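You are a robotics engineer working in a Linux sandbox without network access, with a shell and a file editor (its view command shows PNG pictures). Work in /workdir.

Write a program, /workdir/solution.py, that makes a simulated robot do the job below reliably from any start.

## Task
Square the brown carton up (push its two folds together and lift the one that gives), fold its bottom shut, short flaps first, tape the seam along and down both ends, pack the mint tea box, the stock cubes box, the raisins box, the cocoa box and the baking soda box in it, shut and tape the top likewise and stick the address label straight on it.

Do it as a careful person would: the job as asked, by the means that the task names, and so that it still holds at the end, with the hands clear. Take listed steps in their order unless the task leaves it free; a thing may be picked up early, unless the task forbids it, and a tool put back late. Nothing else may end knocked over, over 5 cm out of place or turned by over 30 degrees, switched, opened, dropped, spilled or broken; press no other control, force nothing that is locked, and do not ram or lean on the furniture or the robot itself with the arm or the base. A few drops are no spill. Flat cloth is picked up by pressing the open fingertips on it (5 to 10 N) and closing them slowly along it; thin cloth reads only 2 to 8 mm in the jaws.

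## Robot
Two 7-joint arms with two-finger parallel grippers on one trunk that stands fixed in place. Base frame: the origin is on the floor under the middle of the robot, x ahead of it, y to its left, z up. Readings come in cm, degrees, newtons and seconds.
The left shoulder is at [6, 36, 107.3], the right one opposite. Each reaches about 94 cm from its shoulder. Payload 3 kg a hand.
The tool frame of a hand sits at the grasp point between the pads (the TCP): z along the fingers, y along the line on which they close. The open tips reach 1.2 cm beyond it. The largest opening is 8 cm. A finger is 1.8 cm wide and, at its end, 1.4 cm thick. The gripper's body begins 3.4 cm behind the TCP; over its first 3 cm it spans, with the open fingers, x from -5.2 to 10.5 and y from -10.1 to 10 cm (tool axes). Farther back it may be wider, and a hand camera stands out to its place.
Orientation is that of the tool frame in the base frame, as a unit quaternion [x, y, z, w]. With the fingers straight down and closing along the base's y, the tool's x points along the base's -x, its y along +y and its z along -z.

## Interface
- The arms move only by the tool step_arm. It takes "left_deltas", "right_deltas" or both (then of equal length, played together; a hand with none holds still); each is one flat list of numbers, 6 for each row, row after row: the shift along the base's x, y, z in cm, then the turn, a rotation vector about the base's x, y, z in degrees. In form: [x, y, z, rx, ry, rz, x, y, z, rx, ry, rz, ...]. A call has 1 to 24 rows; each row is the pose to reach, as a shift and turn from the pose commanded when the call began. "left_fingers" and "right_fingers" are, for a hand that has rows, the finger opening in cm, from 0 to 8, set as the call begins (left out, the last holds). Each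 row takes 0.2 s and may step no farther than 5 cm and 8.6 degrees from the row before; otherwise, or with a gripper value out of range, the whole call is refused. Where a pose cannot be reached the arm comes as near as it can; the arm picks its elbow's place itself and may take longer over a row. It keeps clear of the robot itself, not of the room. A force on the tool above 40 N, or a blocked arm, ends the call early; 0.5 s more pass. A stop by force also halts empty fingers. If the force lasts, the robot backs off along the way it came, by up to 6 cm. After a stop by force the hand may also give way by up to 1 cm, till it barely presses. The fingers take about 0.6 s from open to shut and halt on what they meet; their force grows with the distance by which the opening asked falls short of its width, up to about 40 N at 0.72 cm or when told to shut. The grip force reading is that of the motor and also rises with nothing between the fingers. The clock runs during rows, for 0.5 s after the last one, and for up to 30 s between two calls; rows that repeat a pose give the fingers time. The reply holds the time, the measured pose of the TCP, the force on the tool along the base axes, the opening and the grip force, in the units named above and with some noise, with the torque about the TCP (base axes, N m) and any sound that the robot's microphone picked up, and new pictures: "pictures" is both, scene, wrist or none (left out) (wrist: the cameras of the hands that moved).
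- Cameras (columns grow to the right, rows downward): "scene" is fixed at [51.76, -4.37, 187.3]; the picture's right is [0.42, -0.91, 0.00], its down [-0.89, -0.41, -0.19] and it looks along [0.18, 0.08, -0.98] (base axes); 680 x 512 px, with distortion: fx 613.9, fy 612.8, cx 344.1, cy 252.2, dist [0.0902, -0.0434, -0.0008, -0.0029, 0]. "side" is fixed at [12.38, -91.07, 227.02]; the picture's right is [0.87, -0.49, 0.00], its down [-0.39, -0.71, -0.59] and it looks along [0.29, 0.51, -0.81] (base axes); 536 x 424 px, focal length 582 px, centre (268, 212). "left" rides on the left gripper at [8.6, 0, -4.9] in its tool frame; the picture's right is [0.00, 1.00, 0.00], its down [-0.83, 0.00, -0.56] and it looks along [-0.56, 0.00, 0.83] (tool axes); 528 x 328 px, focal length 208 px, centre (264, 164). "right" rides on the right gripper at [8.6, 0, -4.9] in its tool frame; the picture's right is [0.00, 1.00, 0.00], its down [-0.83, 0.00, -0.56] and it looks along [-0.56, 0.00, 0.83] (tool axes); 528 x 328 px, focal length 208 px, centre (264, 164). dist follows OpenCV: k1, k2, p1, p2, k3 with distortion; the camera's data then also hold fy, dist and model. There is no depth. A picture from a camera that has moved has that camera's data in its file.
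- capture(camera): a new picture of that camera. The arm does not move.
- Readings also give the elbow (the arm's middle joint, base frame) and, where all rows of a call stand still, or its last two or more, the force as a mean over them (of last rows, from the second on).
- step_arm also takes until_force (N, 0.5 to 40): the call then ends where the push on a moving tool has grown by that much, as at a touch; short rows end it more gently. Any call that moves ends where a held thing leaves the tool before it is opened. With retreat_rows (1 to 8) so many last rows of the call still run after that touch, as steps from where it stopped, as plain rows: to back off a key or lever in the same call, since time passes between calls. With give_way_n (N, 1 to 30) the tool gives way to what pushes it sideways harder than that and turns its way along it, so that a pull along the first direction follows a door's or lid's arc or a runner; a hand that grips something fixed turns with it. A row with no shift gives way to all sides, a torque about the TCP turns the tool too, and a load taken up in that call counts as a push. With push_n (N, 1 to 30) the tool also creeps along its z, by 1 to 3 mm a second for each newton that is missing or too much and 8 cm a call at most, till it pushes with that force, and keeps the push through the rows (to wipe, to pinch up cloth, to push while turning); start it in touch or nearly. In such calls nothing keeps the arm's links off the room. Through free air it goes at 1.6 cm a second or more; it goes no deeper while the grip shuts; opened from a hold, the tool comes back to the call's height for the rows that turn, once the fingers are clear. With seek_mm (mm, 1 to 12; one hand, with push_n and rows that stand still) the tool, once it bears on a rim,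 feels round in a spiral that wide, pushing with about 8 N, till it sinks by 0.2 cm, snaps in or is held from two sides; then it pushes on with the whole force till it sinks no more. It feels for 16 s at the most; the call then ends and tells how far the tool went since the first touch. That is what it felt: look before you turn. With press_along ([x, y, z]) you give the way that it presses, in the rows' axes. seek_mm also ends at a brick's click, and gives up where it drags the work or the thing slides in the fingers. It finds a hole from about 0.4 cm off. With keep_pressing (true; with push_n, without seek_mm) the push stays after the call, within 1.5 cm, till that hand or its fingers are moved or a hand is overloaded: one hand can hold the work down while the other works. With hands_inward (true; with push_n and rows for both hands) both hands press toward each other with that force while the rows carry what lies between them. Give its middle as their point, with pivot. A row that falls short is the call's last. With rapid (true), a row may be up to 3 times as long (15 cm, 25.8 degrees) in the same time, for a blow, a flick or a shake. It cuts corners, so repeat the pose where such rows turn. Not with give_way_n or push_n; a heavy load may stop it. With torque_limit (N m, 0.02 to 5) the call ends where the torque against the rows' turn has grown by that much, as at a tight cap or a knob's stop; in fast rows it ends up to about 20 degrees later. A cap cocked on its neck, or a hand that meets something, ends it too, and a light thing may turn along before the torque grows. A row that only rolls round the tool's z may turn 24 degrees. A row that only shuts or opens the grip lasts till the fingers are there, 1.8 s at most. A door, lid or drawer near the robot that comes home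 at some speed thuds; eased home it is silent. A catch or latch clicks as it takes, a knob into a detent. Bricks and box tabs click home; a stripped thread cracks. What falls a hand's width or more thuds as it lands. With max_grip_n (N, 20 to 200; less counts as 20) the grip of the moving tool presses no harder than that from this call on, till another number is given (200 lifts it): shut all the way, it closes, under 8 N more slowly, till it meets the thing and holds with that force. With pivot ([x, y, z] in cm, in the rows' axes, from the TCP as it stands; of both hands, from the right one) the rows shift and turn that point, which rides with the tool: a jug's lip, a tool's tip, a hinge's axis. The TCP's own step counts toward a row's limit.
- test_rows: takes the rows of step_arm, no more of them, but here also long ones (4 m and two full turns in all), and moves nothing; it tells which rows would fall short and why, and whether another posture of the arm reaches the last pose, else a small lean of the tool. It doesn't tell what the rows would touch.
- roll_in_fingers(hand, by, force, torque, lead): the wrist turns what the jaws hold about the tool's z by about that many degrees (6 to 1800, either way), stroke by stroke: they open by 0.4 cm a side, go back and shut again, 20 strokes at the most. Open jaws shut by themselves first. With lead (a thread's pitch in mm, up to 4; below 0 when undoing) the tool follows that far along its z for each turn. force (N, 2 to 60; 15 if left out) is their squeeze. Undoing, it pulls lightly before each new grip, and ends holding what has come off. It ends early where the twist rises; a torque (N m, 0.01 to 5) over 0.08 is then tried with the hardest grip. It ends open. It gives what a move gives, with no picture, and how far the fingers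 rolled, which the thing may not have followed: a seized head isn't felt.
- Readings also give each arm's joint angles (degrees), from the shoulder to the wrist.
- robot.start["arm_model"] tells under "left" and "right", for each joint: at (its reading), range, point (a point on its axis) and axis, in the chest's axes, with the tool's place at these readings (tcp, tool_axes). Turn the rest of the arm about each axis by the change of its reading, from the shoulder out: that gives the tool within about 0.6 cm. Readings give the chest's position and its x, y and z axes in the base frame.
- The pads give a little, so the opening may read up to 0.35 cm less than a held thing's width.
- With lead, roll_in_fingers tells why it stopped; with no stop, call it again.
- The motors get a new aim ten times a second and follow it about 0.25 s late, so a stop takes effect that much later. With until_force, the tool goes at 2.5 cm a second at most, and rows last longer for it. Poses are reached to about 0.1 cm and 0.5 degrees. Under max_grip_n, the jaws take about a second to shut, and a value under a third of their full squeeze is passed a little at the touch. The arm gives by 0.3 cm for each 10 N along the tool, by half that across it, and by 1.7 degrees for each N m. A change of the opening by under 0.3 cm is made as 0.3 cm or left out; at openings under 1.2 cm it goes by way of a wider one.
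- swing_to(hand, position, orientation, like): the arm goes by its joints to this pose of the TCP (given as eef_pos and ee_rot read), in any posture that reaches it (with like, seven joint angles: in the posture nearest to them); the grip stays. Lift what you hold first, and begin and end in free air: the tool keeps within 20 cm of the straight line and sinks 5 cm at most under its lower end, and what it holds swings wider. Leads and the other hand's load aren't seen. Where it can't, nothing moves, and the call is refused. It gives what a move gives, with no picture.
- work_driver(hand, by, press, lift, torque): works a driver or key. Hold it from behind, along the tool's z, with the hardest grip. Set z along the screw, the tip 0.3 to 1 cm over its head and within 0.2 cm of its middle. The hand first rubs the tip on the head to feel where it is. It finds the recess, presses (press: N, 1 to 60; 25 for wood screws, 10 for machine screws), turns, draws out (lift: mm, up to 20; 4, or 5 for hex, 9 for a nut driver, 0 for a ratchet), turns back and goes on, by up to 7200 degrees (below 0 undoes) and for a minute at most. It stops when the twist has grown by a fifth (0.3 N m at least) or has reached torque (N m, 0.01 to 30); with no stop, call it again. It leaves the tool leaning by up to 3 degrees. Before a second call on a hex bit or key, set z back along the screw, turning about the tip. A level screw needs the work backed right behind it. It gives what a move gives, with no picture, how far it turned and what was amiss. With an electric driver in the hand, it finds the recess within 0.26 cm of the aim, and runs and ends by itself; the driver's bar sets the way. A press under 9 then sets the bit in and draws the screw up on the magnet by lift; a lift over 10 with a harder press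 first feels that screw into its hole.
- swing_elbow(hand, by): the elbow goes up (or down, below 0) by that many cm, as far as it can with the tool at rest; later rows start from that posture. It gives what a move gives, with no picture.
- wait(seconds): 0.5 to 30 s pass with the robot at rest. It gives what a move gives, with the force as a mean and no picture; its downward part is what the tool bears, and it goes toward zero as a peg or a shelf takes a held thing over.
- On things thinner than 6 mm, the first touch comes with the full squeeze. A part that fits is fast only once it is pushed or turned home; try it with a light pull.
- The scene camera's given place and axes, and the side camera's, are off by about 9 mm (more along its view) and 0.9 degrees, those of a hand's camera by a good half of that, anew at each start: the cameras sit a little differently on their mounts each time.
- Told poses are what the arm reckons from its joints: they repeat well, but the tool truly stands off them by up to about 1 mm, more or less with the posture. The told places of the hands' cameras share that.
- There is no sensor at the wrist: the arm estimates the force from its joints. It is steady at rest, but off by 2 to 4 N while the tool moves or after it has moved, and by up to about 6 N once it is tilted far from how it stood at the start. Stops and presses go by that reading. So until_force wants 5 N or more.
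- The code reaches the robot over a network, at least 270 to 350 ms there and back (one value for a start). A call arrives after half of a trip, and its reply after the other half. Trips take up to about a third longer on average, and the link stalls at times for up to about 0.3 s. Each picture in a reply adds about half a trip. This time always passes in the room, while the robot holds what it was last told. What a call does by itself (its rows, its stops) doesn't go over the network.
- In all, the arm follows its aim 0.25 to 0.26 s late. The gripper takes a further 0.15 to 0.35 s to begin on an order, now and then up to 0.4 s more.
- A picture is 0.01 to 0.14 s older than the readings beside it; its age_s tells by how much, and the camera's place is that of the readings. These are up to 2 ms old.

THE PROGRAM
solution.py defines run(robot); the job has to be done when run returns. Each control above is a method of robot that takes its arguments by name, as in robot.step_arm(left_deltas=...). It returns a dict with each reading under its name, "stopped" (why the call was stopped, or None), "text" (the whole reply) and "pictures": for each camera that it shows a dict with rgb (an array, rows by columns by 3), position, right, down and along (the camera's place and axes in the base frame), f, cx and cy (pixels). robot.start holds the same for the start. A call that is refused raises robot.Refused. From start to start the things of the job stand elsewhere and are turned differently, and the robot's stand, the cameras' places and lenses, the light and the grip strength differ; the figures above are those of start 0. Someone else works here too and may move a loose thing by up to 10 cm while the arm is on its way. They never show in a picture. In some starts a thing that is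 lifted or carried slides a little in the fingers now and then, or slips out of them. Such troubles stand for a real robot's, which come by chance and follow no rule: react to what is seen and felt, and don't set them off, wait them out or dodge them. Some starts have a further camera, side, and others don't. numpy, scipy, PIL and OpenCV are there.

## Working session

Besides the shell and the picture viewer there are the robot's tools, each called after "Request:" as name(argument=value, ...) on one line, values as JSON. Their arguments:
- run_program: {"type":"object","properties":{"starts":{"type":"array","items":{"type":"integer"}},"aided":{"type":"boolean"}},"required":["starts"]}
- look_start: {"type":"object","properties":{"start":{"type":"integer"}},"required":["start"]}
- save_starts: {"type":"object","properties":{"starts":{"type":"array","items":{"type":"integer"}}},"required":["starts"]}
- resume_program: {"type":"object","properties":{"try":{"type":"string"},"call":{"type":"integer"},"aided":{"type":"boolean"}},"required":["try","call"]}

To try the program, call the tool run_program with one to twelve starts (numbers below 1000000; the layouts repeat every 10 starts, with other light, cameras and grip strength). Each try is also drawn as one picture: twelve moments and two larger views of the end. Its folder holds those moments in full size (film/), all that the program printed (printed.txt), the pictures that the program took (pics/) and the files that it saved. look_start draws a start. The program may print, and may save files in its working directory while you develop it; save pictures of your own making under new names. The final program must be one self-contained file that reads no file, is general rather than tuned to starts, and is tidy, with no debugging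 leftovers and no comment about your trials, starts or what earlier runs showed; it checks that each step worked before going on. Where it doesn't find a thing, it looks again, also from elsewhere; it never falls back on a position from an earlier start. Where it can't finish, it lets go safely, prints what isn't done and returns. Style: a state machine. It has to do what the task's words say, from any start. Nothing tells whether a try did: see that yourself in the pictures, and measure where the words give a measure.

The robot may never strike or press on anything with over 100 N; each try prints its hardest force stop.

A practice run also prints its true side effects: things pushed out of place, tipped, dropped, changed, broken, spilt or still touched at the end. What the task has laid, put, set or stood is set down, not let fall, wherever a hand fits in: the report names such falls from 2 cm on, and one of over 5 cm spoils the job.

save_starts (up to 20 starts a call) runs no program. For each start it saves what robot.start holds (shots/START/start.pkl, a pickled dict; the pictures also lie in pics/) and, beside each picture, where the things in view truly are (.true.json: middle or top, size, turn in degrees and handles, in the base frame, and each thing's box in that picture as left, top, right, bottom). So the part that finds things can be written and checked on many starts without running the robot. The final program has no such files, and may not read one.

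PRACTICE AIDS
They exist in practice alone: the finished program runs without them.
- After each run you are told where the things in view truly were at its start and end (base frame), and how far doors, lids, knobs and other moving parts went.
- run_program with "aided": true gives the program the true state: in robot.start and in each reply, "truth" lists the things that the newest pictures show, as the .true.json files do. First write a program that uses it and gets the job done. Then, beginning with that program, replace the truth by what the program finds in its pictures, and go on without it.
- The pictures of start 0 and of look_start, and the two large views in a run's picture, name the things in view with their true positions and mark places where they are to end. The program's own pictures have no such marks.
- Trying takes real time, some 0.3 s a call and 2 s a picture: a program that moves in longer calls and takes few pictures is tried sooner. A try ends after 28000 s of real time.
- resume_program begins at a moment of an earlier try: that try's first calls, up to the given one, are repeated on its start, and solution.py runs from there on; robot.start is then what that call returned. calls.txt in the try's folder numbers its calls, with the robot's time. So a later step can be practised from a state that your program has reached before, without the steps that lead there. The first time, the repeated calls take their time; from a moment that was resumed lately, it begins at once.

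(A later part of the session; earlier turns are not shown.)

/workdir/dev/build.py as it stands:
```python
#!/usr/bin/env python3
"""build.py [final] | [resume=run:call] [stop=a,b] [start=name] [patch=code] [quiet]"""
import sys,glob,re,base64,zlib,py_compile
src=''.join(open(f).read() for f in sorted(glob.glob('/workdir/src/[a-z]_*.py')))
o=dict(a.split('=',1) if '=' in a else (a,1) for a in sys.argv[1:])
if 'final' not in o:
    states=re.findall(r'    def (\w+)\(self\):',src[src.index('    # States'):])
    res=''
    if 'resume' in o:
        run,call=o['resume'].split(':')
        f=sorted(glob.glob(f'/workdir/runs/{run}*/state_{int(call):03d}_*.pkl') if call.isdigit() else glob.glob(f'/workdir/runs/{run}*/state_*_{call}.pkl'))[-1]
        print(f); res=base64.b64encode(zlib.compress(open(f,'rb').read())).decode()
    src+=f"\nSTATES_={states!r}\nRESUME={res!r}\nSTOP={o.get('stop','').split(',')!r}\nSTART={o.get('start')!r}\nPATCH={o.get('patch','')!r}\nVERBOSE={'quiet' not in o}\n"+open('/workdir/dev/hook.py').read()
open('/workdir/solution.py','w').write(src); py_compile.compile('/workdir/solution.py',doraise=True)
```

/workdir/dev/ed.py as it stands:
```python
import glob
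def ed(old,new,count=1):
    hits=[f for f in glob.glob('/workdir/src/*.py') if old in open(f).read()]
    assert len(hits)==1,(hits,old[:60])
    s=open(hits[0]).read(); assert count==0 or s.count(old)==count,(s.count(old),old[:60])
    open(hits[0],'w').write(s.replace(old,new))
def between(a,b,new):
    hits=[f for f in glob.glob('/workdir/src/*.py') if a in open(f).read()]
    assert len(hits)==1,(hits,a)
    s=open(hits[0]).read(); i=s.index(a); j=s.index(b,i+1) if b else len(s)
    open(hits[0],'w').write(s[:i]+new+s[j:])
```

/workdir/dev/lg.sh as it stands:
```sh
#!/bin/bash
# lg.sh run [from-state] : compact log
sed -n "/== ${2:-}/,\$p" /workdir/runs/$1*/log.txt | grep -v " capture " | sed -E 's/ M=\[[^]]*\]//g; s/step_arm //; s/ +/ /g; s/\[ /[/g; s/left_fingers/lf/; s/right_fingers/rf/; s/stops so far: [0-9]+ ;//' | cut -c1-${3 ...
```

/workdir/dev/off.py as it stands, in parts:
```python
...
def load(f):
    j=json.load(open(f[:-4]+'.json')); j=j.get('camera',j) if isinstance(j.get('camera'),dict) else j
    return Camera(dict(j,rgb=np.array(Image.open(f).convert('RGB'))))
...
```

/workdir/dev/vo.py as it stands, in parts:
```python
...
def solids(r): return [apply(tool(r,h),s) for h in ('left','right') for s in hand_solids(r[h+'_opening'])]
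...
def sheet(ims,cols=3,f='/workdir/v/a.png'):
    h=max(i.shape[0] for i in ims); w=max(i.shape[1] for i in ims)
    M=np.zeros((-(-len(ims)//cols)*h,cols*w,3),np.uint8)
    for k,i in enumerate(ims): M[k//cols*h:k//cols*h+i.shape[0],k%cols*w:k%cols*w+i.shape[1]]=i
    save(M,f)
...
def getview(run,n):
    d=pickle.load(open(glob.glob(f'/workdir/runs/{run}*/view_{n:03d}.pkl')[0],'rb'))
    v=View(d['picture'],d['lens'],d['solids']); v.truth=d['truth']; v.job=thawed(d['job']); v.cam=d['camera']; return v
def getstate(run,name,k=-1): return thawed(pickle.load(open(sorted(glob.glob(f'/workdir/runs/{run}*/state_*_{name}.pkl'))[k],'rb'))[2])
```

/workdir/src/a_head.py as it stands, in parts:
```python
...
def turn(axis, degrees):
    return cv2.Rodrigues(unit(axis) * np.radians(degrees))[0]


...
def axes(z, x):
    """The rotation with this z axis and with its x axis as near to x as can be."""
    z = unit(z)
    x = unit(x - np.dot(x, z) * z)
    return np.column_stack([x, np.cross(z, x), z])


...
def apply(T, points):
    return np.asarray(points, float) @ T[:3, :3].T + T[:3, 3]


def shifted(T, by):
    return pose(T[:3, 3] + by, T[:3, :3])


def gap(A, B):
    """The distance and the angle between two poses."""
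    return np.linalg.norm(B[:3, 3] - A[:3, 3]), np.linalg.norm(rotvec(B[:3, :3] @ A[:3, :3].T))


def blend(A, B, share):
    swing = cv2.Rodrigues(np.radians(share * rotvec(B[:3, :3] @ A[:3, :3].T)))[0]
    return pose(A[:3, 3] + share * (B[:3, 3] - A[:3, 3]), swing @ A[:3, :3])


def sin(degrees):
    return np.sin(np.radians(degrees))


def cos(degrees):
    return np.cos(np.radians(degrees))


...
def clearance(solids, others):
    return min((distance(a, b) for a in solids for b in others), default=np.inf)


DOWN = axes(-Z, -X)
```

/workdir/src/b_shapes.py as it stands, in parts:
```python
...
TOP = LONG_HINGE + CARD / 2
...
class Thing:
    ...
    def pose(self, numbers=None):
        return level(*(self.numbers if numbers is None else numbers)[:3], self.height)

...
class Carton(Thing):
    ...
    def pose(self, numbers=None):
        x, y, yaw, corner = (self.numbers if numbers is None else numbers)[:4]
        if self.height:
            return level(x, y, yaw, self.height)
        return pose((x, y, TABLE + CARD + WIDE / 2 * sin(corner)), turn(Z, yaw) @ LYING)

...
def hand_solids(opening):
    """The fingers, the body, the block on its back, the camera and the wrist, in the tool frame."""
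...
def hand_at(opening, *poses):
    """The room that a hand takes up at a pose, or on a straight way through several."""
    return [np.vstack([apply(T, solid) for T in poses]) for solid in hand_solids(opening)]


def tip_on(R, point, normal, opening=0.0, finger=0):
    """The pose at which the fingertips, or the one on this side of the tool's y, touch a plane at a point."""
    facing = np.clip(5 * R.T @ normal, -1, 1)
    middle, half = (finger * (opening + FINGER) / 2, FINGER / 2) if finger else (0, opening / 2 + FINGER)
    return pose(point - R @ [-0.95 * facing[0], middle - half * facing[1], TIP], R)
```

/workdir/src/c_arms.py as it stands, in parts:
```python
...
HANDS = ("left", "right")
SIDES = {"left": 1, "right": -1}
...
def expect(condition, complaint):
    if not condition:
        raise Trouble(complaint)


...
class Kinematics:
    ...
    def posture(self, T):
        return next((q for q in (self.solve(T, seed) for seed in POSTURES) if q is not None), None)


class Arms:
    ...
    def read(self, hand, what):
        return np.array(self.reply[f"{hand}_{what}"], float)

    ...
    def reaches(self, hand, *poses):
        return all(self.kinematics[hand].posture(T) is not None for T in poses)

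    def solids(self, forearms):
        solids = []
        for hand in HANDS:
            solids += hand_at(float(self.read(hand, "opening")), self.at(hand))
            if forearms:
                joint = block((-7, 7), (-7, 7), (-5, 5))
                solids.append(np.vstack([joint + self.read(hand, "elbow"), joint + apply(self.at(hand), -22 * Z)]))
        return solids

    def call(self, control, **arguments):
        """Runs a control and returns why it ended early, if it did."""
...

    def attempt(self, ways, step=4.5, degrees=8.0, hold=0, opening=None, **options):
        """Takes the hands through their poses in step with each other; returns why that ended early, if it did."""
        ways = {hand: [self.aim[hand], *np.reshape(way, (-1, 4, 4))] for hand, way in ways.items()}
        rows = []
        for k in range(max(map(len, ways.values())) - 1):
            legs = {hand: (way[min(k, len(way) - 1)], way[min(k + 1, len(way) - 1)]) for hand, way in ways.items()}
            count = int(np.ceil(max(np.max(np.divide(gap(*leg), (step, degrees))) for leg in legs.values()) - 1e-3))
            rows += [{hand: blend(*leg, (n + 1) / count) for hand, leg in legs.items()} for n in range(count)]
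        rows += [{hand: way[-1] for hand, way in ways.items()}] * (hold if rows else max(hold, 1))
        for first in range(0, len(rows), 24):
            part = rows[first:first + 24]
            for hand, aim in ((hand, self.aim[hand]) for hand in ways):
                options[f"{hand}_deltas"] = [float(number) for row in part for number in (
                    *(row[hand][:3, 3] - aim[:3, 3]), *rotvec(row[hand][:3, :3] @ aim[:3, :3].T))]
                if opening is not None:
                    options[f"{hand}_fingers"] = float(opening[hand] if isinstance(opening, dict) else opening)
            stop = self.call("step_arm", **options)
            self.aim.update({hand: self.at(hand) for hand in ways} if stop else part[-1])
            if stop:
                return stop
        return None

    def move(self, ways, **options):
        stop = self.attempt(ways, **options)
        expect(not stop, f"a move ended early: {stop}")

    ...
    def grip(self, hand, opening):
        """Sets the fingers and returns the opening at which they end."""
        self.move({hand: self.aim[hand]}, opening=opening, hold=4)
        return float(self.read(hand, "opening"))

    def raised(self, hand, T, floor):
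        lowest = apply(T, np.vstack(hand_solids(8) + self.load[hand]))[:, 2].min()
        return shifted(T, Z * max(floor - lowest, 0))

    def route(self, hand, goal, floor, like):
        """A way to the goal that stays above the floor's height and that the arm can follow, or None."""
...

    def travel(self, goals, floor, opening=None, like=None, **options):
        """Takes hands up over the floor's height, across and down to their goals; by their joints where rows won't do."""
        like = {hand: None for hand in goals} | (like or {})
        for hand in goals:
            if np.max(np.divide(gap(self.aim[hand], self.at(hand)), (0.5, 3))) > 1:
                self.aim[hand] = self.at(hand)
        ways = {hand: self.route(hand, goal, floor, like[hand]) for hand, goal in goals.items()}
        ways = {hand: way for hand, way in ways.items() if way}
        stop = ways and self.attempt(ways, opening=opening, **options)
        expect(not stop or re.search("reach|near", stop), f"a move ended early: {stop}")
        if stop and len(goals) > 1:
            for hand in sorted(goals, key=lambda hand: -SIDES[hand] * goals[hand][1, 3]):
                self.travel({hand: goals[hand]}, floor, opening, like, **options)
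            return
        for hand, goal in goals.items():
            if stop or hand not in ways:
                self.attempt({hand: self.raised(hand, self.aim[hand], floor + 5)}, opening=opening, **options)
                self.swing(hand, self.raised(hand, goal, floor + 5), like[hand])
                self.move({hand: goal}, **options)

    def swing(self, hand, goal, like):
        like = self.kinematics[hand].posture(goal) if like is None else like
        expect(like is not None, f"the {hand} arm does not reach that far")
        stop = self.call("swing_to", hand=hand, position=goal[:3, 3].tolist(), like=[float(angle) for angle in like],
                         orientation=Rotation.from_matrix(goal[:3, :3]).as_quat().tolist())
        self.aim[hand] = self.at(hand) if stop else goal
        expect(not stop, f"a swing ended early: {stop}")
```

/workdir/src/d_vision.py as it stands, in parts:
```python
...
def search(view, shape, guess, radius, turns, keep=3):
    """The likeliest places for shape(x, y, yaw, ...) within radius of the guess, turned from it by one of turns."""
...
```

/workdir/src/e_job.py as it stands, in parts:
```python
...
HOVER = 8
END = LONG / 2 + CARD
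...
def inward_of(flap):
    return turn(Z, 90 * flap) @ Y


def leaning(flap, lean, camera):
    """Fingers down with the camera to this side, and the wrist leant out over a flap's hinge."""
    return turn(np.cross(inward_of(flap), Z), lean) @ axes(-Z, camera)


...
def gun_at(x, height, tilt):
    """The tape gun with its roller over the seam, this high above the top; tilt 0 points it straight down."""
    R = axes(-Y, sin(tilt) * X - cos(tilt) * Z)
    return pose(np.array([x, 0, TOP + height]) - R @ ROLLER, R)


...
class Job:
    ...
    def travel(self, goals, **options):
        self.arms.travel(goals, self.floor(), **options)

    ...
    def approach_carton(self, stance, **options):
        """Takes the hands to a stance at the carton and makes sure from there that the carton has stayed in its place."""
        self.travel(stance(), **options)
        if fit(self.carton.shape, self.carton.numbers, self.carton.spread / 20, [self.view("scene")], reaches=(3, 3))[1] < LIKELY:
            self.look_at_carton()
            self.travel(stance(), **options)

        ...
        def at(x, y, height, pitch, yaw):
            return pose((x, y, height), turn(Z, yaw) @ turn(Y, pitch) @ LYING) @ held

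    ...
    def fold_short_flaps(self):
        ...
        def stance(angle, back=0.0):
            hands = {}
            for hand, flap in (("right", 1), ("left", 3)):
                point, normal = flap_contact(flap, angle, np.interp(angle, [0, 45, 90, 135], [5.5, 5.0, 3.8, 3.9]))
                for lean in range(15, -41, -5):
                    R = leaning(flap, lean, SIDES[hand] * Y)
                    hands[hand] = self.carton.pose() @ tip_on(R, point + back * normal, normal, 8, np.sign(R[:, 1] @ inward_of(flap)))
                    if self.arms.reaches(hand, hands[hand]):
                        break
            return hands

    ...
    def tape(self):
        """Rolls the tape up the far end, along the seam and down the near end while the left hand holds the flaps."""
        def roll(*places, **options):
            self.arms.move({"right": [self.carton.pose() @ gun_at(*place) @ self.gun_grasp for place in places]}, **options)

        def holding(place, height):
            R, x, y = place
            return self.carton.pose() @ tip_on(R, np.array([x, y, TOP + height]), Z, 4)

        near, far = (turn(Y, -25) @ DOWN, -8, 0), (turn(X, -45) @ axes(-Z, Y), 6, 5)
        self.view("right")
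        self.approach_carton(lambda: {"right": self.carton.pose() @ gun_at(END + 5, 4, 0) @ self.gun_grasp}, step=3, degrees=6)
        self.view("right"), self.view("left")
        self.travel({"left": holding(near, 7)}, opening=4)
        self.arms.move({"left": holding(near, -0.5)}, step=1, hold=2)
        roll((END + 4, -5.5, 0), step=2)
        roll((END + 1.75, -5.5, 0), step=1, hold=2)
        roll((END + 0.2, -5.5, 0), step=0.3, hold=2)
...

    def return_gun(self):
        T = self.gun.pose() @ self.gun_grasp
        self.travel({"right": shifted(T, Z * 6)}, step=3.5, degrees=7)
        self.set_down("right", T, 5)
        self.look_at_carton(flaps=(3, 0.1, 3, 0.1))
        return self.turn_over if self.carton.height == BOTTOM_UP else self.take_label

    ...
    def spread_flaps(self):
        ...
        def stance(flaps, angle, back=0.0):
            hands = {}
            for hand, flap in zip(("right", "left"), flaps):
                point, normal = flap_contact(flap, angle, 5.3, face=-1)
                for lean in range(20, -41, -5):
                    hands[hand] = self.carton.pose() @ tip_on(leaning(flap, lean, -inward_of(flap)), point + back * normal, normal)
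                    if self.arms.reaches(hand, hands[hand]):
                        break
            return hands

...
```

View /workdir/runs/040_start1/film/11_310s.png

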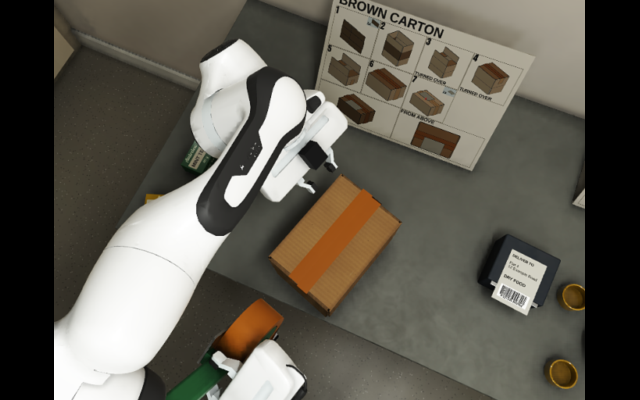

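```bash
cd /workdir; cut -c1-230 runs/026*/printed.txt | tail -40; cat dev/e20.py | head -60; grep -l "def " runs/026*/solution.py; tail -45 runs/026*/solution.py
```

```text
      roller [63.61  5.18 93.17] M [-0.42, 0.39, -0.01] LF [-0.5  0.5  5.2]
[top] #6 t=198.8 | r p=[ 59.65   5.42 111.83] e=0.30,0.8 F=[ 0.8  2.8 12. ] o=2.21
    heard: rip, rip
      roller [56.13  5.16 93.17] M [-0.31, 0.49, -0.35] LF [-0.6  0.4  5.1]
[edge] #7 t=203.9 | r p=[ 48.4    5.37 111.31] e=0.14,0.4 F=[-0.5  3.   7.1] o=2.25
    heard: rip
      roller [53.43  5.23 93.  ] M [-0.3, -0.18, -0.36] LF [-0.9  0.1  5.1]
[corner] #9 t=208.0 | r p=[34.47  5.37 98.59] e=0.22,1.0 F=[-4.5  2.7  6. ] o=2.23
      roller [52.42  5.2  92.38] M [-0.32, -0.58, -0.21] LF [-1.   0.3  4.8]
[down] #10 t=211.3 | r p=[34.67  5.34 93.1 ] e=0.11,1.9 F=[-2.4  2.4 10.9] o=2.86
      roller [52.72  5.17 87.19] M [-0.66, -1.04, -0.28] LF [0.6 0.4 4.4]
      * green tape gun [39.1, 4.9, 95.6] yaw=0.0 tilt=90 handles=[[30.2, 4.9, 92.4]]
      * left wall [75.7, 4.9, 86.6] now=87.4
      * back wall [64.1, -2.6, 86.6] now=92.6
[tilt60] #12 t=214.0 | r p=[38.    5.33 98.84] e=0.14,1.6 F=[-2.3  3.3  6.2] o=3.0
    heard: rip
      roller [52.88  5.24 87.04] M [-0.46, -0.61, -0.47] LF [0.1 0.2 4.7]
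[tilt50] #13 t=215.8 | r p=[ 40.29   5.4  101.27] e=0.24,2.2 F=[-1.3  1.8  9.4] o=3.09
    heard: rip
      roller [53.05  5.27 87.2 ] M [-0.59, -1.33, -0.33] LF [0.2 0.1 4.6]
[tilt40] #14 t=217.6 | r p=[ 43.03   5.36 103.29] e=0.35,2.6 F=[-3.9  3.7 10.4] o=3.25
    heard: rip
      roller [53.25  5.21 87.28] M [-0.37, -1.55, -0.61] LF [ 0.4 -0.1  4.4]
[tilt35] #15 t=219.3 | r p=[ 44.51   5.43 104.08] e=0.39,3.0 F=[-4.   4.5 11.2] o=3.36
      roller [53.42  5.33 87.31] M [-0.4, -1.57, -0.38] LF [ 0.4 -0.2  4.5]
[tilt30] #16 t=220.9 | r p=[ 46.02   5.42 104.75] e=0.42,3.6 F=[-3.8  1.9 13.7] o=3.49
    heard: rip
      roller [53.6   5.33 87.34] M [-0.36, -1.78, -0.37] LF [ 0.6 -0.1  4.3]
[tilt25] #17 t=222.5 | r p=[ 47.62   5.43 105.3 ] e=0.48,3.7 F=[-5.4  1.6 16.8] o=3.65
      roller [53.71  5.35 87.31] M [-0.54, -1.83, -0.56] LF [0.5 0.  4.1]
      * green tape gun [52.8, 5.0, 104.4] yaw=0.0 tilt=90 handles=[[43.8, 5.0, 107.5]]
      * left wall [75.7, 4.9, 86.6] now=87.4
      * back wall [64.1, -2.6, 86.6] now=92.6
[away] #19 t=226.7 | r p=[ 35.87   5.29 102.91] e=0.04,0.7 F=[-2.4  1.8  0.1] o=2.65
    heard: rip, rip, snap
      roller [45.17  5.07 86.35] M [-0.36, 0.26, -0.35] LF [-1.7  1.   6.1]
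      * green tape gun [39.9, 4.8, 98.7] yaw=-1.0 tilt=90 handles=[[34.2, 4.9, 106.3]]
      * left wall [75.7, 4.9, 86.6] now=87.4
      * back wall [64.1, -2.6, 86.6] now=92.6
      * {'lbf': 91.8, 'fbf': 90.3, 'lw': 87.4, 'bbf': 90.3, 'rbf': 92.0, 'bw': 92.6, 'ltf': 0.0}
def run(robot):
    d = Dev(robot)
    Lb = pose([74.1, -33.5, 81.5], turn(Z, -5))
    R = turn(Y, -55) @ axes(-Z, x=-Y)
    def tip(x, z, R=R): return Lb @ pose(np.array([-5.7 + x, 0, z]) - 1.25 * R[:, 2], R)
    d.move(right=tip(1.6, 0.1), rf=3, step=1, hold=2, tag="at"); d.snap("right")
    d.move(rf=0, hold=4, tag="grip"); d.snap("right"); d.tell("label")
    d.move(right=tip(1.6, 1.5), step=0.5, hold=2, tag="up"); d.snap("right"); d.tell("label")
    d.move(right=tip(1.6, 5), step=0.5, hold=2, tag="up"); d.snap("right"); d.tell("label")
    d.move(right=tip(-2, 12), step=1, hold=2, tag="up"); d.snap("right"); d.tell("label")
    d.move(right=tip(-4, 18, turn(Y, -80) @ axes(-Z, x=-Y)), step=1, hold=2, tag="up"); d.snap("right"); d.tell("label")
runs/026_start1/solution.py
    t = np.radians(tau)
    R = axes(np.cross(head, Z), x=np.sin(t)*head - np.cos(t)*Z)
    return pose(np.array(P, float) - R @ ROLLER, R)
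TAB = 74.0
def tip_on(R, point, normal, opening=0.0):
    """Tool pose whose fingertip touches the plane at point; normal looks toward the hand."""
    n = R.T @ normal
    corner = np.array([-0.95*np.clip(n[0]*5, -1, 1), -(opening/2 + 1.45)*np.clip(n[1]*5, -1, 1), 1.25])
    return pose(np.asarray(point) - R @ corner, R)
def flap_point(hinge, inward, psi, r):
    s, c = np.sin(np.radians(psi)), np.cos(np.radians(psi))
    n = -inward*c + Z*s
    return hinge + r*(inward*s + Z*c) + 0.35*n, n
def finger_on(R, point, normal, side, opening):
    """Tool pose whose one fingertip (side = sign along the tool's y) touches the plane at point."""
    n = R.T @ normal
    corner = np.array([0, side*(opening/2 + 0.72) - 0.72*np.clip(n[1]*4, -1, 1), 1.25])
    return pose(np.asarray(point) - R @ corner, R)
def run(robot):
    d = Dev(robot)
    C = np.array([64.65, 5.1, 86.6]); TOP = 92.0; FAR = 75.85; NEAR = 53.35
    TinG = pose([4.8, 0, -0.2], DOWN)
    tool = lambda P, tau: gun_pose(P, tau) @ TinG
    d.cmd["right"] = tool((FAR-8, C[1], TOP+0.75), 10)
    def roller(): return apply(d.at("right") @ np.linalg.inv(TinG), ROLLER)
    def rep(): print("      roller", roller(), "M", d.r["right_moment"], "LF", d.force("left"))
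    d.move(left=shifted(d.cmd["left"], Z*4-X*3), step=1, hold=3, tag="left off"); rep(); sync(d, "left")
    d.snap("left"); d.angles()
    LS = turn(X, -45) @ axes(-Z, x=Y)
    P = np.array([FAR-5, C[1]+5, TOP])
    d.move(left=[shifted(d.cmd["left"], Y*18), tip_on(LS, P + Z*5 + Y*12, Z), tip_on(LS, P + Z*2, Z)], tag="round")
    d.move(left=tip_on(LS, P - Z*0.5, Z), step=0.7, hold=2, tag="hold")
    d.move(right=tool((FAR-12, C[1], TOP+0.85), 0), step=0.6, deg=2, hold=2, tag="top"); rep()
    d.move(right=tool((NEAR+3, C[1], TOP+0.85), 0), step=1.0, hold=2, tag="top"); rep()
    d.move(right=tool((NEAR, C[1], TOP+0.85), 25), step=0.6, deg=4, hold=2, tag="edge"); rep()
    d.snap("side")
    arc = [tool((NEAR - 0.85*np.sin(a), C[1], TOP + 0.85*np.cos(a)), 25 + 55*a/1.57) for a in np.radians([22, 45, 67, 90])]
    d.move(right=arc, step=3, deg=5, hold=2, tag="corner"); rep()
    d.move(right=tool((NEAR-0.85, C[1], TOP-5.5), 80), step=0.6, hold=2, tag="down"); rep()
    d.snap("side"); d.tell("gun", "wall")
    for tau in (60, 50, 40, 35, 30, 25):
        d.move(right=tool((NEAR-0.85, C[1], TOP-5.5), tau), step=3, deg=4, hold=2, tag=f"tilt{tau}"); rep()
    d.snap("side"); d.tell("gun", "wall")
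    d.move(right=tool((NEAR-8, C[1], TOP-5.5), 40), step=1, deg=4, hold=2, tag="away"); rep()
    d.snap("side"); d.snap("scene"); d.tell("gun", "wall"); d.angles()
```

```bash
cd /workdir/dev; cat > t9.py <<'E'
exec(open('vo.py').read())
j=getstate('040','tape')
C=j.carton.pose()
K=j.arms.kinematics
def holding(place,h):
    R,x,y=place
    return C@tip_on(R,np.array([x,y,TOP+h]),Z,4)
for lean in (0,10,15,25):
  for x in (-8,-9):
    T=holding((turn(Y,-lean)@DOWN,x,0),0)
    out=[]
    for gx,tilt in ((END-8,10),(END-7,8),(END-6,6)):
        G=C@gun_at(gx,0.9,tilt)
        gs=[apply(G@np.linalg.inv(j.gun.pose()),s) for s in j.gun.solids()]
        out.append(clearance(hand_at(4,T),hand_at(2.2,G@j.gun_grasp)+gs))
    print(lean,x,np.array(out),K['left'].posture(T))
E
python3 t9.py
```

```text
0 -8 [0. 0. 0.] [ 23.64  17.23   6.86 117.78  -2.89  45.13  15.22]
0 -9 [0.   0.   0.39] [ 23.55  15.81   7.14 119.94  -2.8   44.39  15.4 ]
10 -8 [0.   0.15 1.69] [ 24.25  14.87   6.13 124.23  -7.33  31.43  18.96]
10 -9 [0.   1.13 2.67] [ 24.05  13.51   6.51 126.28  -7.44  30.76  19.32]
15 -8 [0.   1.27 2.82] [ 24.92  13.81   5.19 127.6  -10.99  24.38  22.23]
15 -9 [0.71 2.24 3.78] [ 24.61  12.48   5.66 129.59 -11.35  23.75  22.78]
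25 -8 [2.13 3.66 5.2 ] [ 30.3   12.72  -2.02 133.26 -24.77  10.4   34.87]
25 -9 [3.1  4.64 6.18] [ 29.64  11.46  -1.4  135.03 -26.67   9.98  36.65]
```

```bash
cd /workdir/dev; python3 - <<'E'
from ed import *
between('''        near, far = (turn(Y, -25) @ DOWN''','''    def return_gun(self):''','''        near, far = (turn(Y, -15) @ DOWN, -9, 0), (turn(X, -45) @ axes(-Z, Y), 6, 5)
        self.approach_carton(lambda: {"right": self.carton.pose() @ gun_at(END + 5, 4, 0) @ self.gun_grasp}, step=3, degrees=6)
        left = self.carton.pose()[:3, 1]
        self.travel({"left": holding(near, 7)}, opening=4)
        self.arms.move({"left": holding(near, -0.5)}, step=1, hold=2)
        roll((END + 4, -5.5, 0), step=2)
        roll((END + 1.75, -5.5, 0), step=1, hold=2)
        roll((END + 0.2, -5.5, 0), step=0.3, hold=2)
        roll((END + 0.2, 0, 0), step=0.6, hold=2)
        roll(*[(END - 0.1 + 0.3 * cos(by), 0.9 * sin(by), by / 11) for by in (22, 45, 67, 90)], (END - 7, 0.9, 8), step=0.6, degrees=3, hold=2)
        self.arms.move({"left": [holding(near, 4), shifted(holding(near, 4), 18 * left), shifted(holding(far, 5), 12 * left), holding(far, 2)]})
        self.arms.lift_elbow("left")
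        self.arms.move({"left": holding(far, -0.8)}, step=0.7, hold=2)
        roll((END - 12, 1.0, 0), (0.3 - END, 1.0, 0), step=0.8, degrees=2, hold=2)
        roll((-END - 0.8, 1.6, 15), (-END - 2, 0.9, 40), (-END - 2.1, -0.9, 80), step=3, degrees=6)
        roll((-END - 0.45, -0.9, 80), step=0.5, hold=2)
        roll((-END - 0.45, -5.9, 80), step=0.6, hold=2)
        roll((-END - 0.7, -5.9, 58), (-END - 0.85, -5.9, 35), step=3, degrees=6)
        roll((-END - 11, -5.9, 35), step=2)
        self.arms.move({"left": [holding(far, 4), shifted(holding(far, 8), 18 * left)]})
        self.carton.numbers[4:] = 90
        return self.return_gun

''')
ed('''    def attempt(self, ways,''','''    def lift_elbow(self, hand):
        self.call("swing_elbow", hand=hand, by=25)

    def attempt(self, ways,''')
E
./build.py resume=040:111 stop=pack
```

```text
/workdir/runs/040_start1/state_111_tape.pkl
```

Request:
resume_program(try="runs/040_start1", call=111, aided=true)

```text
start 1: the program ran to its end; ended at 381 s after 52 calls; force stops 1, the hardest at 40 N; side effects: none; picture: runs/041_start1/film.png
truly, at the start (base frame, cm): brown carton middle [71.0, 15.5, 74.2], turned -90.0 degrees; mint tea box middle [83.2, 30.3, 76.0], turned 168.0 degrees; brown carton inside top [66.5, 15.5, 81.8], turned -90.0 degrees; stock cubes box middle [59.7, 45.1, 75.3], turned 111.0 degrees; raisins box middle [69.4, 36.4, 75.6], turned 167.0 degrees; cocoa box middle [82.6, 39.1, 76.0], turned 175.0 degrees; baking soda box middle [89.3, 21.3, 75.5], turned -49.0 degrees; address label middle [74.1, -33.5, 81.5], turned -95.0 degrees; brown carton back bottom flap middle [62.1, 0.5, 75.1], turned to 0.0 degrees (shut 90.0, open 0.0); green tape gun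 middle [70.5, -17.2, 76.9], turned -7.0 degrees; brown carton left bottom flap middle [62.5, 19.0, 74.8], turned to 0.0 degrees (shut 90.0, open 0.0); brown carton back wall middle [71.0, 0.5, 75.1], turned to 178.0 degrees (shut 90.0, open 0.0); brown carton front bottom flap middle [62.1, 15.5, 74.2], turned to 0.0 degrees (shut 90.0, open 0.0); brown carton left wall middle [71.0, 19.0, 74.8], turned to 2.0 degrees (shut 90.0, open 0.0); label feeder middle [76.7, -33.7, 77.7], turned -95.0 degrees; brown carton back top flap middle [79.9, 0.5, 75.1], turned to 0.0 degrees (shut 90.0, open 0.0)
truly, at the end (base frame, cm): brown carton middle [66.5, 11.1, 79.2], turned -16.0 degrees; mint tea box middle [73.2, 42.3, 76.0], turned 0.0 degrees; brown carton inside top [64.4, 3.8, 74.8], turned -16.0 degrees; stock cubes box middle [59.7, 45.1, 75.3], turned 111.0 degrees; raisins box middle [57.2, 36.6, 75.6], turned 180.0 degrees; cocoa box middle [82.6, 39.1, 76.0], turned 175.0 degrees; baking soda box middle [89.3, 21.3, 75.5], turned -49.0 degrees; address label middle [74.1, -33.5, 81.5], turned -95.0 degrees; brown carton back top flap middle [61.8, -6.3, 87.0], turned to -44.3 degrees (shut 90.0, open 0.0); brown carton left top flap middle [53.8, 6.8, 87.7], turned to -0.0 degrees (shut 90.0, open 0.0); brown carton back wall middle [62.6, -3.7, 79.2], turned to 91.4 degrees (shut 90.0, open 0.0); brown carton right top flap middle [75.3, 0.6, 87.7], turned to -0.0 degrees (shut 90.0, open 0.0); brown carton front top flap middle [67.3, 13.7, 87.0], turned to -45.0 degrees (shut 90.0, open 0.0); brown carton left wall middle [53.8, 6.8, 79.2], turned to 88.6 degrees (shut 90.0, open 0.0); brown carton back bottom flap middle [63.6, 0.0, 74.2], turned to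 90.1 degrees (shut 90.0, open 0.0); brown carton right wall middle [75.3, 0.6, 79.2], turned to 88.6 degrees (shut 90.0, open 0.0)
truly, parts that move: brown carton back bottom flap turns from 90 (shut) to 0 (open) degrees: 0 at the start, -1 to 90.4 on the way, 90.1 at the end; brown carton left bottom flap turns from 90 (shut) to 0 (open) degrees: 0 at the start, 0 to 93.9 on the way, 92.1 at the end; brown carton back wall turns from 90 (shut) to 0 (open) degrees: 178 at the start, 90.9 to 178 on the way, 91.4 at the end; brown carton front bottom flap turns from 90 (shut) to 0 (open) degrees: 0 at the start, -0.7 to 90.5 on the way, 90.4 at the end; brown carton left wall turns from 90 (shut) to 0 (open) degrees: 2 at the start, 2 to 89.1 on the way, 88.6 at the end; brown carton back top flap turns from 90 (shut) to 0 (open) degrees: 0 at the start, -78.7 to 1.7 on the way, -44.3 at the end; brown carton right bottom flap turns from 90 (shut) to 0 (open) degrees: 90.7 at the start, 90.5 to 92 on the way, 91 at the end; brown carton right wall turns from 90 (shut) to 0 (open) degrees: 89.1 at the start, 88.6 to 89.1 on the way, 88.6 at the end
tape #131 t=309 [ 64.6   3.9 -17.   89.2  90.   90.   90.   90. ]
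return_gun #141 t=328 [ 64.7   3.9 -16.4  89.4  90.6  90.   90.5  90. ]
turn_over #155 t=361 [ 64.4   3.8 -16.3  91.6   2.5   1.    0.9   0.9]
spread_flaps #163 t=381 [ 64.4   3.8 -16.3  91.6 -46.4   1.  -46.4   0.9]
)}, opening=0)
    ~~~~~~~~~~~~~~~~~~~~^^^^^^^^^^^^^^^^^^^^^^^^^^^^^^^^^^^^^^^^^^^^^^^^^^^^^^^^^^^^^^^^^^^^^^^^^^^^^^^^^^^^^^^^^^^^^
  File "solution.py", line 816, in approach_carton
    self.travel(stance(), **options)
    ~~~~~~~~~~~^^^^^^^^^^^^^^^^^^^^^
  File "solution.py", line 778, in travel
    self.arms.travel(goals, self.floor(), **options)
    ~~~~~~~~~~~~~~~~^^^^^^^^^^^^^^^^^^^^^^^^^^^^^^^^
  File "solution.py", line 423, in travel
    self.swing(hand, self.raised(hand, goal, floor + 5), like[hand])
    ~~~~~~~~~~^^^^^^^^^^^^^^^^^^^^^^^^^^^^^^^^^^^^^^^^^^^^^^^^^^^^^^
  File "solution.py", line 428, in swing
    expect(like is not None, f"the {hand} arm does not reach that far")
    ~~~~~~^^^^^^^^^^^^^^^^^^^^^^^^^^^^^^^^^^^^^^^^^^^^^^^^^^^^^^^^^^^^^
  File "solution.py", line 252, in expect
    raise Trouble(complaint)
<run_path>.Trouble: the right arm does not reach that far
```

```bash
cd /workdir; dev/lg.sh 041 tape 250 | sed -E 's/ t=[0-9.]+//' | head -70
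```

```text
== tape
#112 |r n=24 p=[79.2 -6. 117.7] F=[-1.1 -0.4 -1.8] o=2.18 q=[6, 29, 11, 81, 71, 53, 58] 
#113 |r n=8 p=[83.4 -1.8 113.8] F=[-1.3 1.8 -0.9] o=2.18 q=[2, 44, 19, 70, 92, 54, 63] 
 fit carton 1 views [64.6 3.9 -17. 89.2 52.2 96.1 53.1 93. ] -> [64.7 3.9 -17. 89.2 52.2 96.1 53. 93. ] 0.98
#115 lf=4.0 |l n=10 p=[56.5 6.3 100.3] F=[1.5 1. 0.7] o=3.99 q=[-30, 11, 62, 127, -23, 36, 30] 
#116 |l n=10 p=[56.5 6.3 93.2] F=[-0.9 0.9 13.1] o=3.89 q=[-20, 20, 50, 128, -38, 29, 41] 
#117 |r n=5 p=[82.5 -1.5 104.3] F=[-2.7 3.1 -0.9] o=2.18 q=[3, 49, 19, 74, 97, 56, 53] 
#118 |r n=5 p=[80.2 -0.9 104.3] F=[-1.6 1.6 -0.6] o=2.18 q=[2, 45, 20, 80, 99, 56, 49] 
#119 |r n=8 p=[79. -0.6 104.3] F=[3.3 1.2 -0.2] o=2.23 q=[1, 43, 21, 84, 101, 55, 46] 
#120 |r n=12 p=[78.8 -0.6 109.9] F=[-1. 1.8 -0.4] o=2.23 q=[1, 38, 21, 84, 99, 54, 52] heard: rip, rip
#121 |r n=22 p=[69.5 2.4 111.1] F=[-0.5 1.2 5.8] o=2.21 q=[0, 24, 26, 104, 110, 53, 35] heard: rip, rip
#122 |l n=20 p=[71.8 7.2 95.3] F=[1. 1.4 1.8] o=3.99 q=[-33, 71, 73, 84, -24, 61, -79] 
#123 swing_elbow hand=left by=25 |l n=0 p=[71.8 7.1 95.4] F=[0.8 1.4 1.9] o=3.99 q=[-5, 43, 26, 84, 32, 63, -108] left hand out of reach, approached as far as the arm can: row 1
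#124 |l n=6 p=[71.8 7.2 93.3] F=[-3.5 1.8 17.8] o=3.99 q=[-5, 44, 26, 84, 32, 61, -110] 
#125 |r n=19 p=[57.1 6.2 110.8] F=[-3.7 1.8 -0.2] o=2.18 q=[1, 10, 31, 123, 124, 53, 35] heard: rip, rip, rip
#126 |r n=15 p=[35.4 12.8 97.3] F=[-2. 2.2 -0.4] o=2.18 q=[14, 12, 38, 146, 156, 64, -76] 
#127 |r n=6 p=[36.8 12.5 97.3] F=[-7.8 4. -0.6] o=2.18 q=[13, 12, 38, 144, 154, 63, -75] heard: rip
#128 |r n=11 p=[36.8 12.4 92.3] F=[-8. 5. 0.6] o=2.21 q=[14, 22, 35, 143, 152, 68, -82] heard: rip
#129 |r n=8 p=[45.5 9.8 102.6] F=[-6.8 2.5 0.3] o=2.21 q=[4, 9, 38, 138, 142, 58, -19] heard: snap
#130 |r n=6 p=[36. 12.7 102.5] F=[-1.3 1.1 -0.3] o=2.21 q=[10, 2, 44, 146, 156, 58, -23] 
#131 |l n=7 p=[77. 24.4 101.3] F=[2. -0.1 -1.3] o=3.99 q=[-14, 46, 20, 66, 29, 84, -112] 
 carton [64.6 3.9 -17. 89.2 90. 90. 90. 90. ] {'fbf': 90, 'rbf': 92, 'bbf': 90, 'rw': 89, 'lbf': 94, 'lw': 89, 'bw': 91, 'rtf': 0, 'ftf': 1} cpu 0.2
== return_gun
#132 |r n=24 p=[66.6 -18.4 94.5] F=[0.1 0.7 -3. ] o=2.21 q=[-2, 23, 20, 108, -10, 51, 29] 
#133 |r n=4 p=[66.6 -18.4 82.9] F=[-0.9 -1.4 -3.2] o=2.21 q=[-1, 35, 18, 108, -16, 39, 33] 
#134 |r n=3 p=[66.6 -18.4 78.5] F=[-0.7 -0.7 -2.6] o=2.21 q=[1, 40, 16, 107, -18, 35, 34] 
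#135 until_force=7 |r n=12 p=[66.6 -18.4 77. ] F=[-1.2 0.3 -1.9] o=2.18 q=[2, 42, 15, 107, -19, 33, 35] stopped in row 11 (right hand): the force on the tool changed by as much as was asked; the commanded pose now lies on the row's line, as f
#136 rf=5.0 |r n=4 p=[66.7 -18.4 77. ] F=[-1.3 -0.8 1.1] o=5.0 q=[1, 42, 15, 106, -18, 34, 34] 
#137 |r n=3 p=[66.6 -18.5 81.9] F=[0.2 1.2 -1.2] o=5.0 q=[0, 36, 17, 108, -16, 38, 33] 
#138 |l n=13 p=[60.7 20.7 107.9] F=[2.4 0.8 -0.8] o=3.99 q=[-5, 0, 17, 119, 15, 56, -72] |r n=13 p=[52. -7.9 108. ] F=[-1. 1.3 -1.2] o=5.0 q=[-2, -9, 32, 130, 11, 45, -20] 
 fit carton 3 views [64.6 3.9 -17. 89.2 90. 90. 90. 90. ] -> [64.7 3.9 -16.4 89.4 90.6 90. 90.5 90. ] 0.82
 carton [64.7 3.9 -16.4 89.4 90.6 90. 90.5 90. ] {'fbf': 90, 'rbf': 92, 'bbf': 90, 'rw': 89, 'lbf': 94, 'lw': 89, 'bw': 91, 'rtf': 0, 'ftf': 1, 'btf': 1} cpu 0.3
== turn_over
#142 lf=8.0 rf=8.0 |l n=13 p=[68.1 15.8 84.9] F=[0.9 1.6 -1.4] o=8.0 q=[-13, 46, 23, 95, 42, 62, -128] |r n=13 p=[61.2 -8.1 85. ] F=[-2.1 2.2 0.6] o=7.98 q=[-10, 34, 34, 120, 90, 26, -142] 
 fit carton 1 views [64.7 3.9 -16.4 89.4 90.6 90. 90.5 90. ] -> [64.8 3.9 -16.3 89.4 90.6 90. 90.5 90. ] 0.94
#144 |l n=5 p=[67.3 13.2 84.9] F=[1.3 0. -1.1] o=8.0 q=[-11, 46, 24, 96, 43, 60, -128] |r n=5 p=[62. -5.5 84.9] F=[-3.1 0.6 4.3] o=7.98 q=[-8, 36, 34, 116, 89, 24, -140] 
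#145 |l n=5 p=[67.3 12.9 84.9] F=[3.7 5.6 -0.8] o=8.0 q=[-11, 45, 24, 96, 43, 59, -127] |r n=5 p=[62.1 -5.1 85. ] F=[-4.3 -5.3 4.4] o=8.0 q=[-7, 36, 34, 116, 89, 24, -140] 
#146 |l n=24 p=[67. 12.6 90.4] F=[2.9 8.1 0.6] o=8.0 q=[-14, 56, 22, 85, 63, 92, -45] |r n=24 p=[62.1 -5. 90.3] F=[-2.9 -4.5 1.7] o=7.98 q=[-22, 42, 39, 118, 101, 58, -71] 
#147 |l n=24 p=[67.3 12.8 82.6] F=[3.8 5.9 0.7] o=7.98 q=[1, 48, 8, 92, 58, 69, 44] |r n=24 p=[62.1 -5.2 82.5] F=[-2.6 -4.7 1.2] o=8.0 q=[-18, 46, 44, 114, 92, 23, 27] 
#148 |l n=2 p=[67.3 12.8 82.6] F=[4.6 6. 0.1] o=8.0 q=[1, 48, 8, 92, 58, 69, 44] |r n=2 p=[62.2 -5.2 82.5] F=[-3.7 -5.1 1.3] o=8.0 q=[-18, 46, 44, 114, 92, 23, 28] 
#149 |l n=6 p=[67.3 12.8 80.7] F=[5.3 7.7 3. ] o=8.0 q=[1, 50, 8, 91, 58, 69, 43] |r n=6 p=[62.1 -5.2 80.6] F=[-3. -5.7 7.6] o=7.98 q=[-18, 49, 44, 113, 93, 22, 25] 
#150 |l n=3 p=[68.3 16.7 80.6] F=[1.3 -0.5 -0.2] o=8.0 q=[-2, 52, 7, 88, 56, 72, 43] |r n=3 p=[60.9 -9.1 80.7] F=[-0.4 1.8 3.1] o=7.98 q=[-23, 46, 43, 118, 92, 26, 24] 
#151 |l n=24 p=[61.8 19.9 97.9] F=[-0.9 1.1 -0.6] o=8.0 q=[-1, 11, 13, 121, 24, 47, -56] |r n=24 p=[53.7 -8.2 97.9] F=[-1. 0.8 0.2] o=7.98 q=[-17, 3, 47, 137, 19, 24, -6] 
#152 |l n=4 p=[60.5 20.6 100.5] F=[0.7 0.5 -0.7] o=8.0 q=[-1, 5, 14, 125, 16, 45, -74] |r n=4 p=[52.2 -8.1 100.6] F=[-1.9 0. 0.1] o=7.98 q=[-16, -3, 47, 135, 9, 34, -20] 
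 fit carton 3 views [64.7 3.9 -16.4 90.6 0. 0. 0. 0. ] -> [64.4 3.8 -16.3 91.6 2.5 1. 0.9 0.9] 0.97
 carton [64.4 3.8 -16.3 91.6 2.5 1. 0.9 0.9] {'fbf': 90, 'rbf': 91, 'bbf': 90, 'rw': 89, 'lbf': 92, 'lw': 89, 'bw': 91, 'rtf': 0, 'ftf': 1, 'btf': 1, 'ltf': 0} cpu 0.5
== spread_flaps
#156 rf=0.0 lf=0.0 |l n=4 p=[65.6 8.3 96.9] F=[3. 1. -0.3] o=0.0 q=[2, 26, 20, 102, 14, 53, -93] |r n=4 p=[63. -0.9 96.9] F=[-1.2 0.1 1.1] o=0.0 q=[-13, 30, 47, 110, -12, 36, -38] 
 fit carton 1 views [64.4 3.8 -16.3 91.6 2.5 1. 0.9 0.9] -> [64.4 3.8 -16.3 91.6 2.5 1. 0.9 0.9] 0.74
#158 |l n=3 p=[65.6 8.4 90.9] F=[0.8 0.5 0.8] o=0.0 q=[5, 30, 18, 104, 15, 47, -96] |r n=3 p=[63.1 -0.9 90.9] F=[-0.8 1.7 1.7] o=0.0 q=[-10, 35, 42, 111, -16, 29, -37] 
#159 |l n=9 p=[67.8 15.5 86.9] F=[-0.3 -1. 5.8] o=0.0 q=[-1, 34, 17, 103, 15, 45, -103] |r n=9 p=[61. -8.1 86.9] F=[-2.6 0.6 9.9] o=0.0 q=[-18, 33, 42, 122, -15, 22, -43] 
#160 wait seconds=4 |l n=0 p=[67.8 15.5 86.8] F=[-0.2 -0.9 6. ] o=0.0 q=[-1, 34, 17, 103, 15, 45, -103] |r n=0 p=[61. -8.1 86.9] F=[-2.1 0.9 9.2] o=0.0 q=[-18, 33, 42, 122, -15, 22, -43] 
#161 |l n=4 p=[66.9 12.7 90.5] F=[1.9 -1.7 -0.7] o=0.0 q=[1, 31, 18, 104, 15, 48, -100] |r n=4 p=[61.8 -5.2 90.6] F=[-1.6 0.1 0.7] o=0.0 q=[-16, 32, 44, 118, -14, 27, -41] 
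#162 lf=0.0 |l n=14 p=[56.2 6.2 96.7] F=[0.9 0.1 0. ] o=0.0 q=[31, 8, -1, 132, -13, 21, 26] 
#163 rf=0.0 |r n=3 p=[61.9 -5.5 94. ] F=[-1.4 -0.1 -0.2] o=0.0 q=[-19, 28, 48, 118, -11, 30, -43] stops so far: 1, the hardest at 40 N ; stopped in row 3 (left hand): the force on the tool passed its limit at 40 N (the readings are from after
!! the right arm does not reach that far
 carton [64.4 3.8 -16.3 91.6 -46.4 1. -46.4 0.9] {'fbf': 90, 'rbf': 91, 'bbf': 90, 'rw': 89, 'lbf': 92, 'lw': 89, 'bw': 91, 'rtf': 0, 'ftf': -45, 'btf': -44, 'ltf': 0} cpu 0.2
```

```bash
cd /workdir/dev; python3 - <<'E'
from ed import *
between('''    def attempt(self, ways,''','''        for first in range(0, len(rows), 24):''','''    def rows(self, ways, step, degrees):
        """The hands' ways cut into short steps, each hand reaching its n-th pose when the other does."""
        ways = {hand: [self.aim[hand], *np.reshape(way, (-1, 4, 4))] for hand, way in ways.items()}
        rows = []
        for k in range(max(map(len, ways.values())) - 1):
            legs = {hand: (way[min(k, len(way) - 1)], way[min(k + 1, len(way) - 1)]) for hand, way in ways.items()}
            count = int(np.ceil(max(np.max(np.divide(gap(*leg), (step, degrees))) for leg in legs.values()) - 1e-3))
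            rows += [{hand: blend(*leg, (n + 1) / count) for hand, leg in legs.items()} for n in range(count)]
        return rows or [{hand: way[-1] for hand, way in ways.items()}]

    def apart(self, ways):
        """Whether the hands and their loads keep clear of each other on these ways."""
        return all(clearance(*(self.room(hand, row.get(hand, self.aim[hand])) for hand in HANDS)) > 1
                   for row in self.rows(ways, step=5, degrees=15))

    def room(self, hand, T):
        return [apply(T, solid) for solid in hand_solids(float(self.read(hand, "opening"))) + self.load[hand]]

    def attempt(self, ways, step=4.5, degrees=8.0, hold=0, opening=None, **options):
        """Takes the hands through their poses and holds the last; returns why that ended early, if it did."""
        rows = self.rows(ways, step, degrees)
        rows += rows[-1:] * hold
''')
ed("opening=opening, hold=4)","opening=opening, hold=3)")
ed('''        lowest = apply(T, np.vstack(hand_solids(8) + self.load[hand]))[:, 2].min()''','''        lowest = np.vstack(self.room(hand, T))[:, 2].min()''')
between('''    def travel(self, goals, floor, opening=None''','''    def swing(self, hand, goal, like):''','''    def travel(self, goals, floor, opening=None, like=None, **options):
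        """Takes hands up over the floor's height, across and down to their goals: together, or else one at a time."""
        like = {hand: None for hand in goals} | (like or {})
        for hand in HANDS:
            if np.max(np.divide(gap(self.aim[hand], self.at(hand)), (0.5, 3))) > 1:
                self.aim[hand] = self.at(hand)
        ways = {hand: self.route(hand, goal, floor, like[hand]) for hand, goal in goals.items()}
        if all(ways.values()) and self.apart(ways) and self.follow(ways, opening=opening, **options):
            return
        up = {hand: self.raised(hand, self.aim[hand], floor) for hand in HANDS}
        self.follow({hand: [T, shifted(T, SIDES[hand] * Y * max(24 - SIDES[hand] * T[1, 3], 0))] for hand, T in up.items()}, **options)
        for hand, goal in goals.items():
            way = self.route(hand, goal, floor, like[hand])
            if not (way and self.follow({hand: way}, opening=opening, **options)):
                self.follow({hand: self.raised(hand, self.aim[hand], floor + 5)}, opening=opening, **options)
                self.swing(hand, self.raised(hand, shifted(goal, SIDES[hand] * Y * 8), floor + 5), like[hand])
                self.move({hand: [self.raised(hand, goal, floor), goal]}, **options)

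    def follow(self, ways, **options):
        """Whether the hands got through their ways; only the arms' own limits may keep them from it."""
        stop = self.attempt(ways, **options)
        expect(not stop or re.search("reach|near", stop), f"a move ended early: {stop}")
        return not stop

''')
ed('''    def solids(self, forearms):''','''    def first_reached(self, hand, poses):
        """The first of the poses that the hand reaches with room to spare."""
        T = next((T for T in poses if self.reaches(hand, T, shifted(T, HOVER * Z + X))), None)
        expect(T is not None, f"the {hand} arm does not reach that far")
        return T

    def solids(self, forearms):''')
ed('''                for lean in range(15, -41, -5):
                    R = leaning(flap, lean, SIDES[hand] * Y)
                    hands[hand] = self.carton.pose() @ tip_on(R, point + back * normal, normal, 8, np.sign(R[:, 1] @ inward_of(flap)))
                    if self.arms.reaches(hand, hands[hand]):
                        break
''','''                leans = (leaning(flap, lean, SIDES[hand] * Y) for lean in range(15, -41, -5))
                hands[hand] = self.arms.first_reached(hand, (
                    self.carton.pose() @ tip_on(R, point + back * normal, normal, 8, np.sign(R[:, 1] @ inward_of(flap))) for R in leans))
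''')
ed('''                for lean in range(20, -41, -5):
                    hands[hand] = self.carton.pose() @ tip_on(leaning(flap, lean, -inward_of(flap)), point + back * normal, normal)
                    if self.arms.reaches(hand, hands[hand]):
                        break
''','''                leans = (leaning(flap, lean, -X if flap % 2 else -inward_of(flap)) for lean in range(20, -41, -5))
                hands[hand] = self.arms.first_reached(hand, (self.carton.pose() @ tip_on(R, point + back * normal, normal) for R in leans))
''')
E
cat > t9.py <<'E'
exec(open('vo.py').read())
ims=[]
for n in (139,140,141):
    v=getview('041',n); print(v.cam); ims.append(v.rgb if v.cam!='scene' else v.rgb[100:428,100:628])
sheet([np.clip(i,0,255).astype(np.uint8) for i in ims],cols=2)
E
python3 t9.py; ./build.py resume=041:141 stop=fold_short_flaps
```

```text
left
right
scene
/workdir/runs/041_start1/state_141_turn_over.pkl
```

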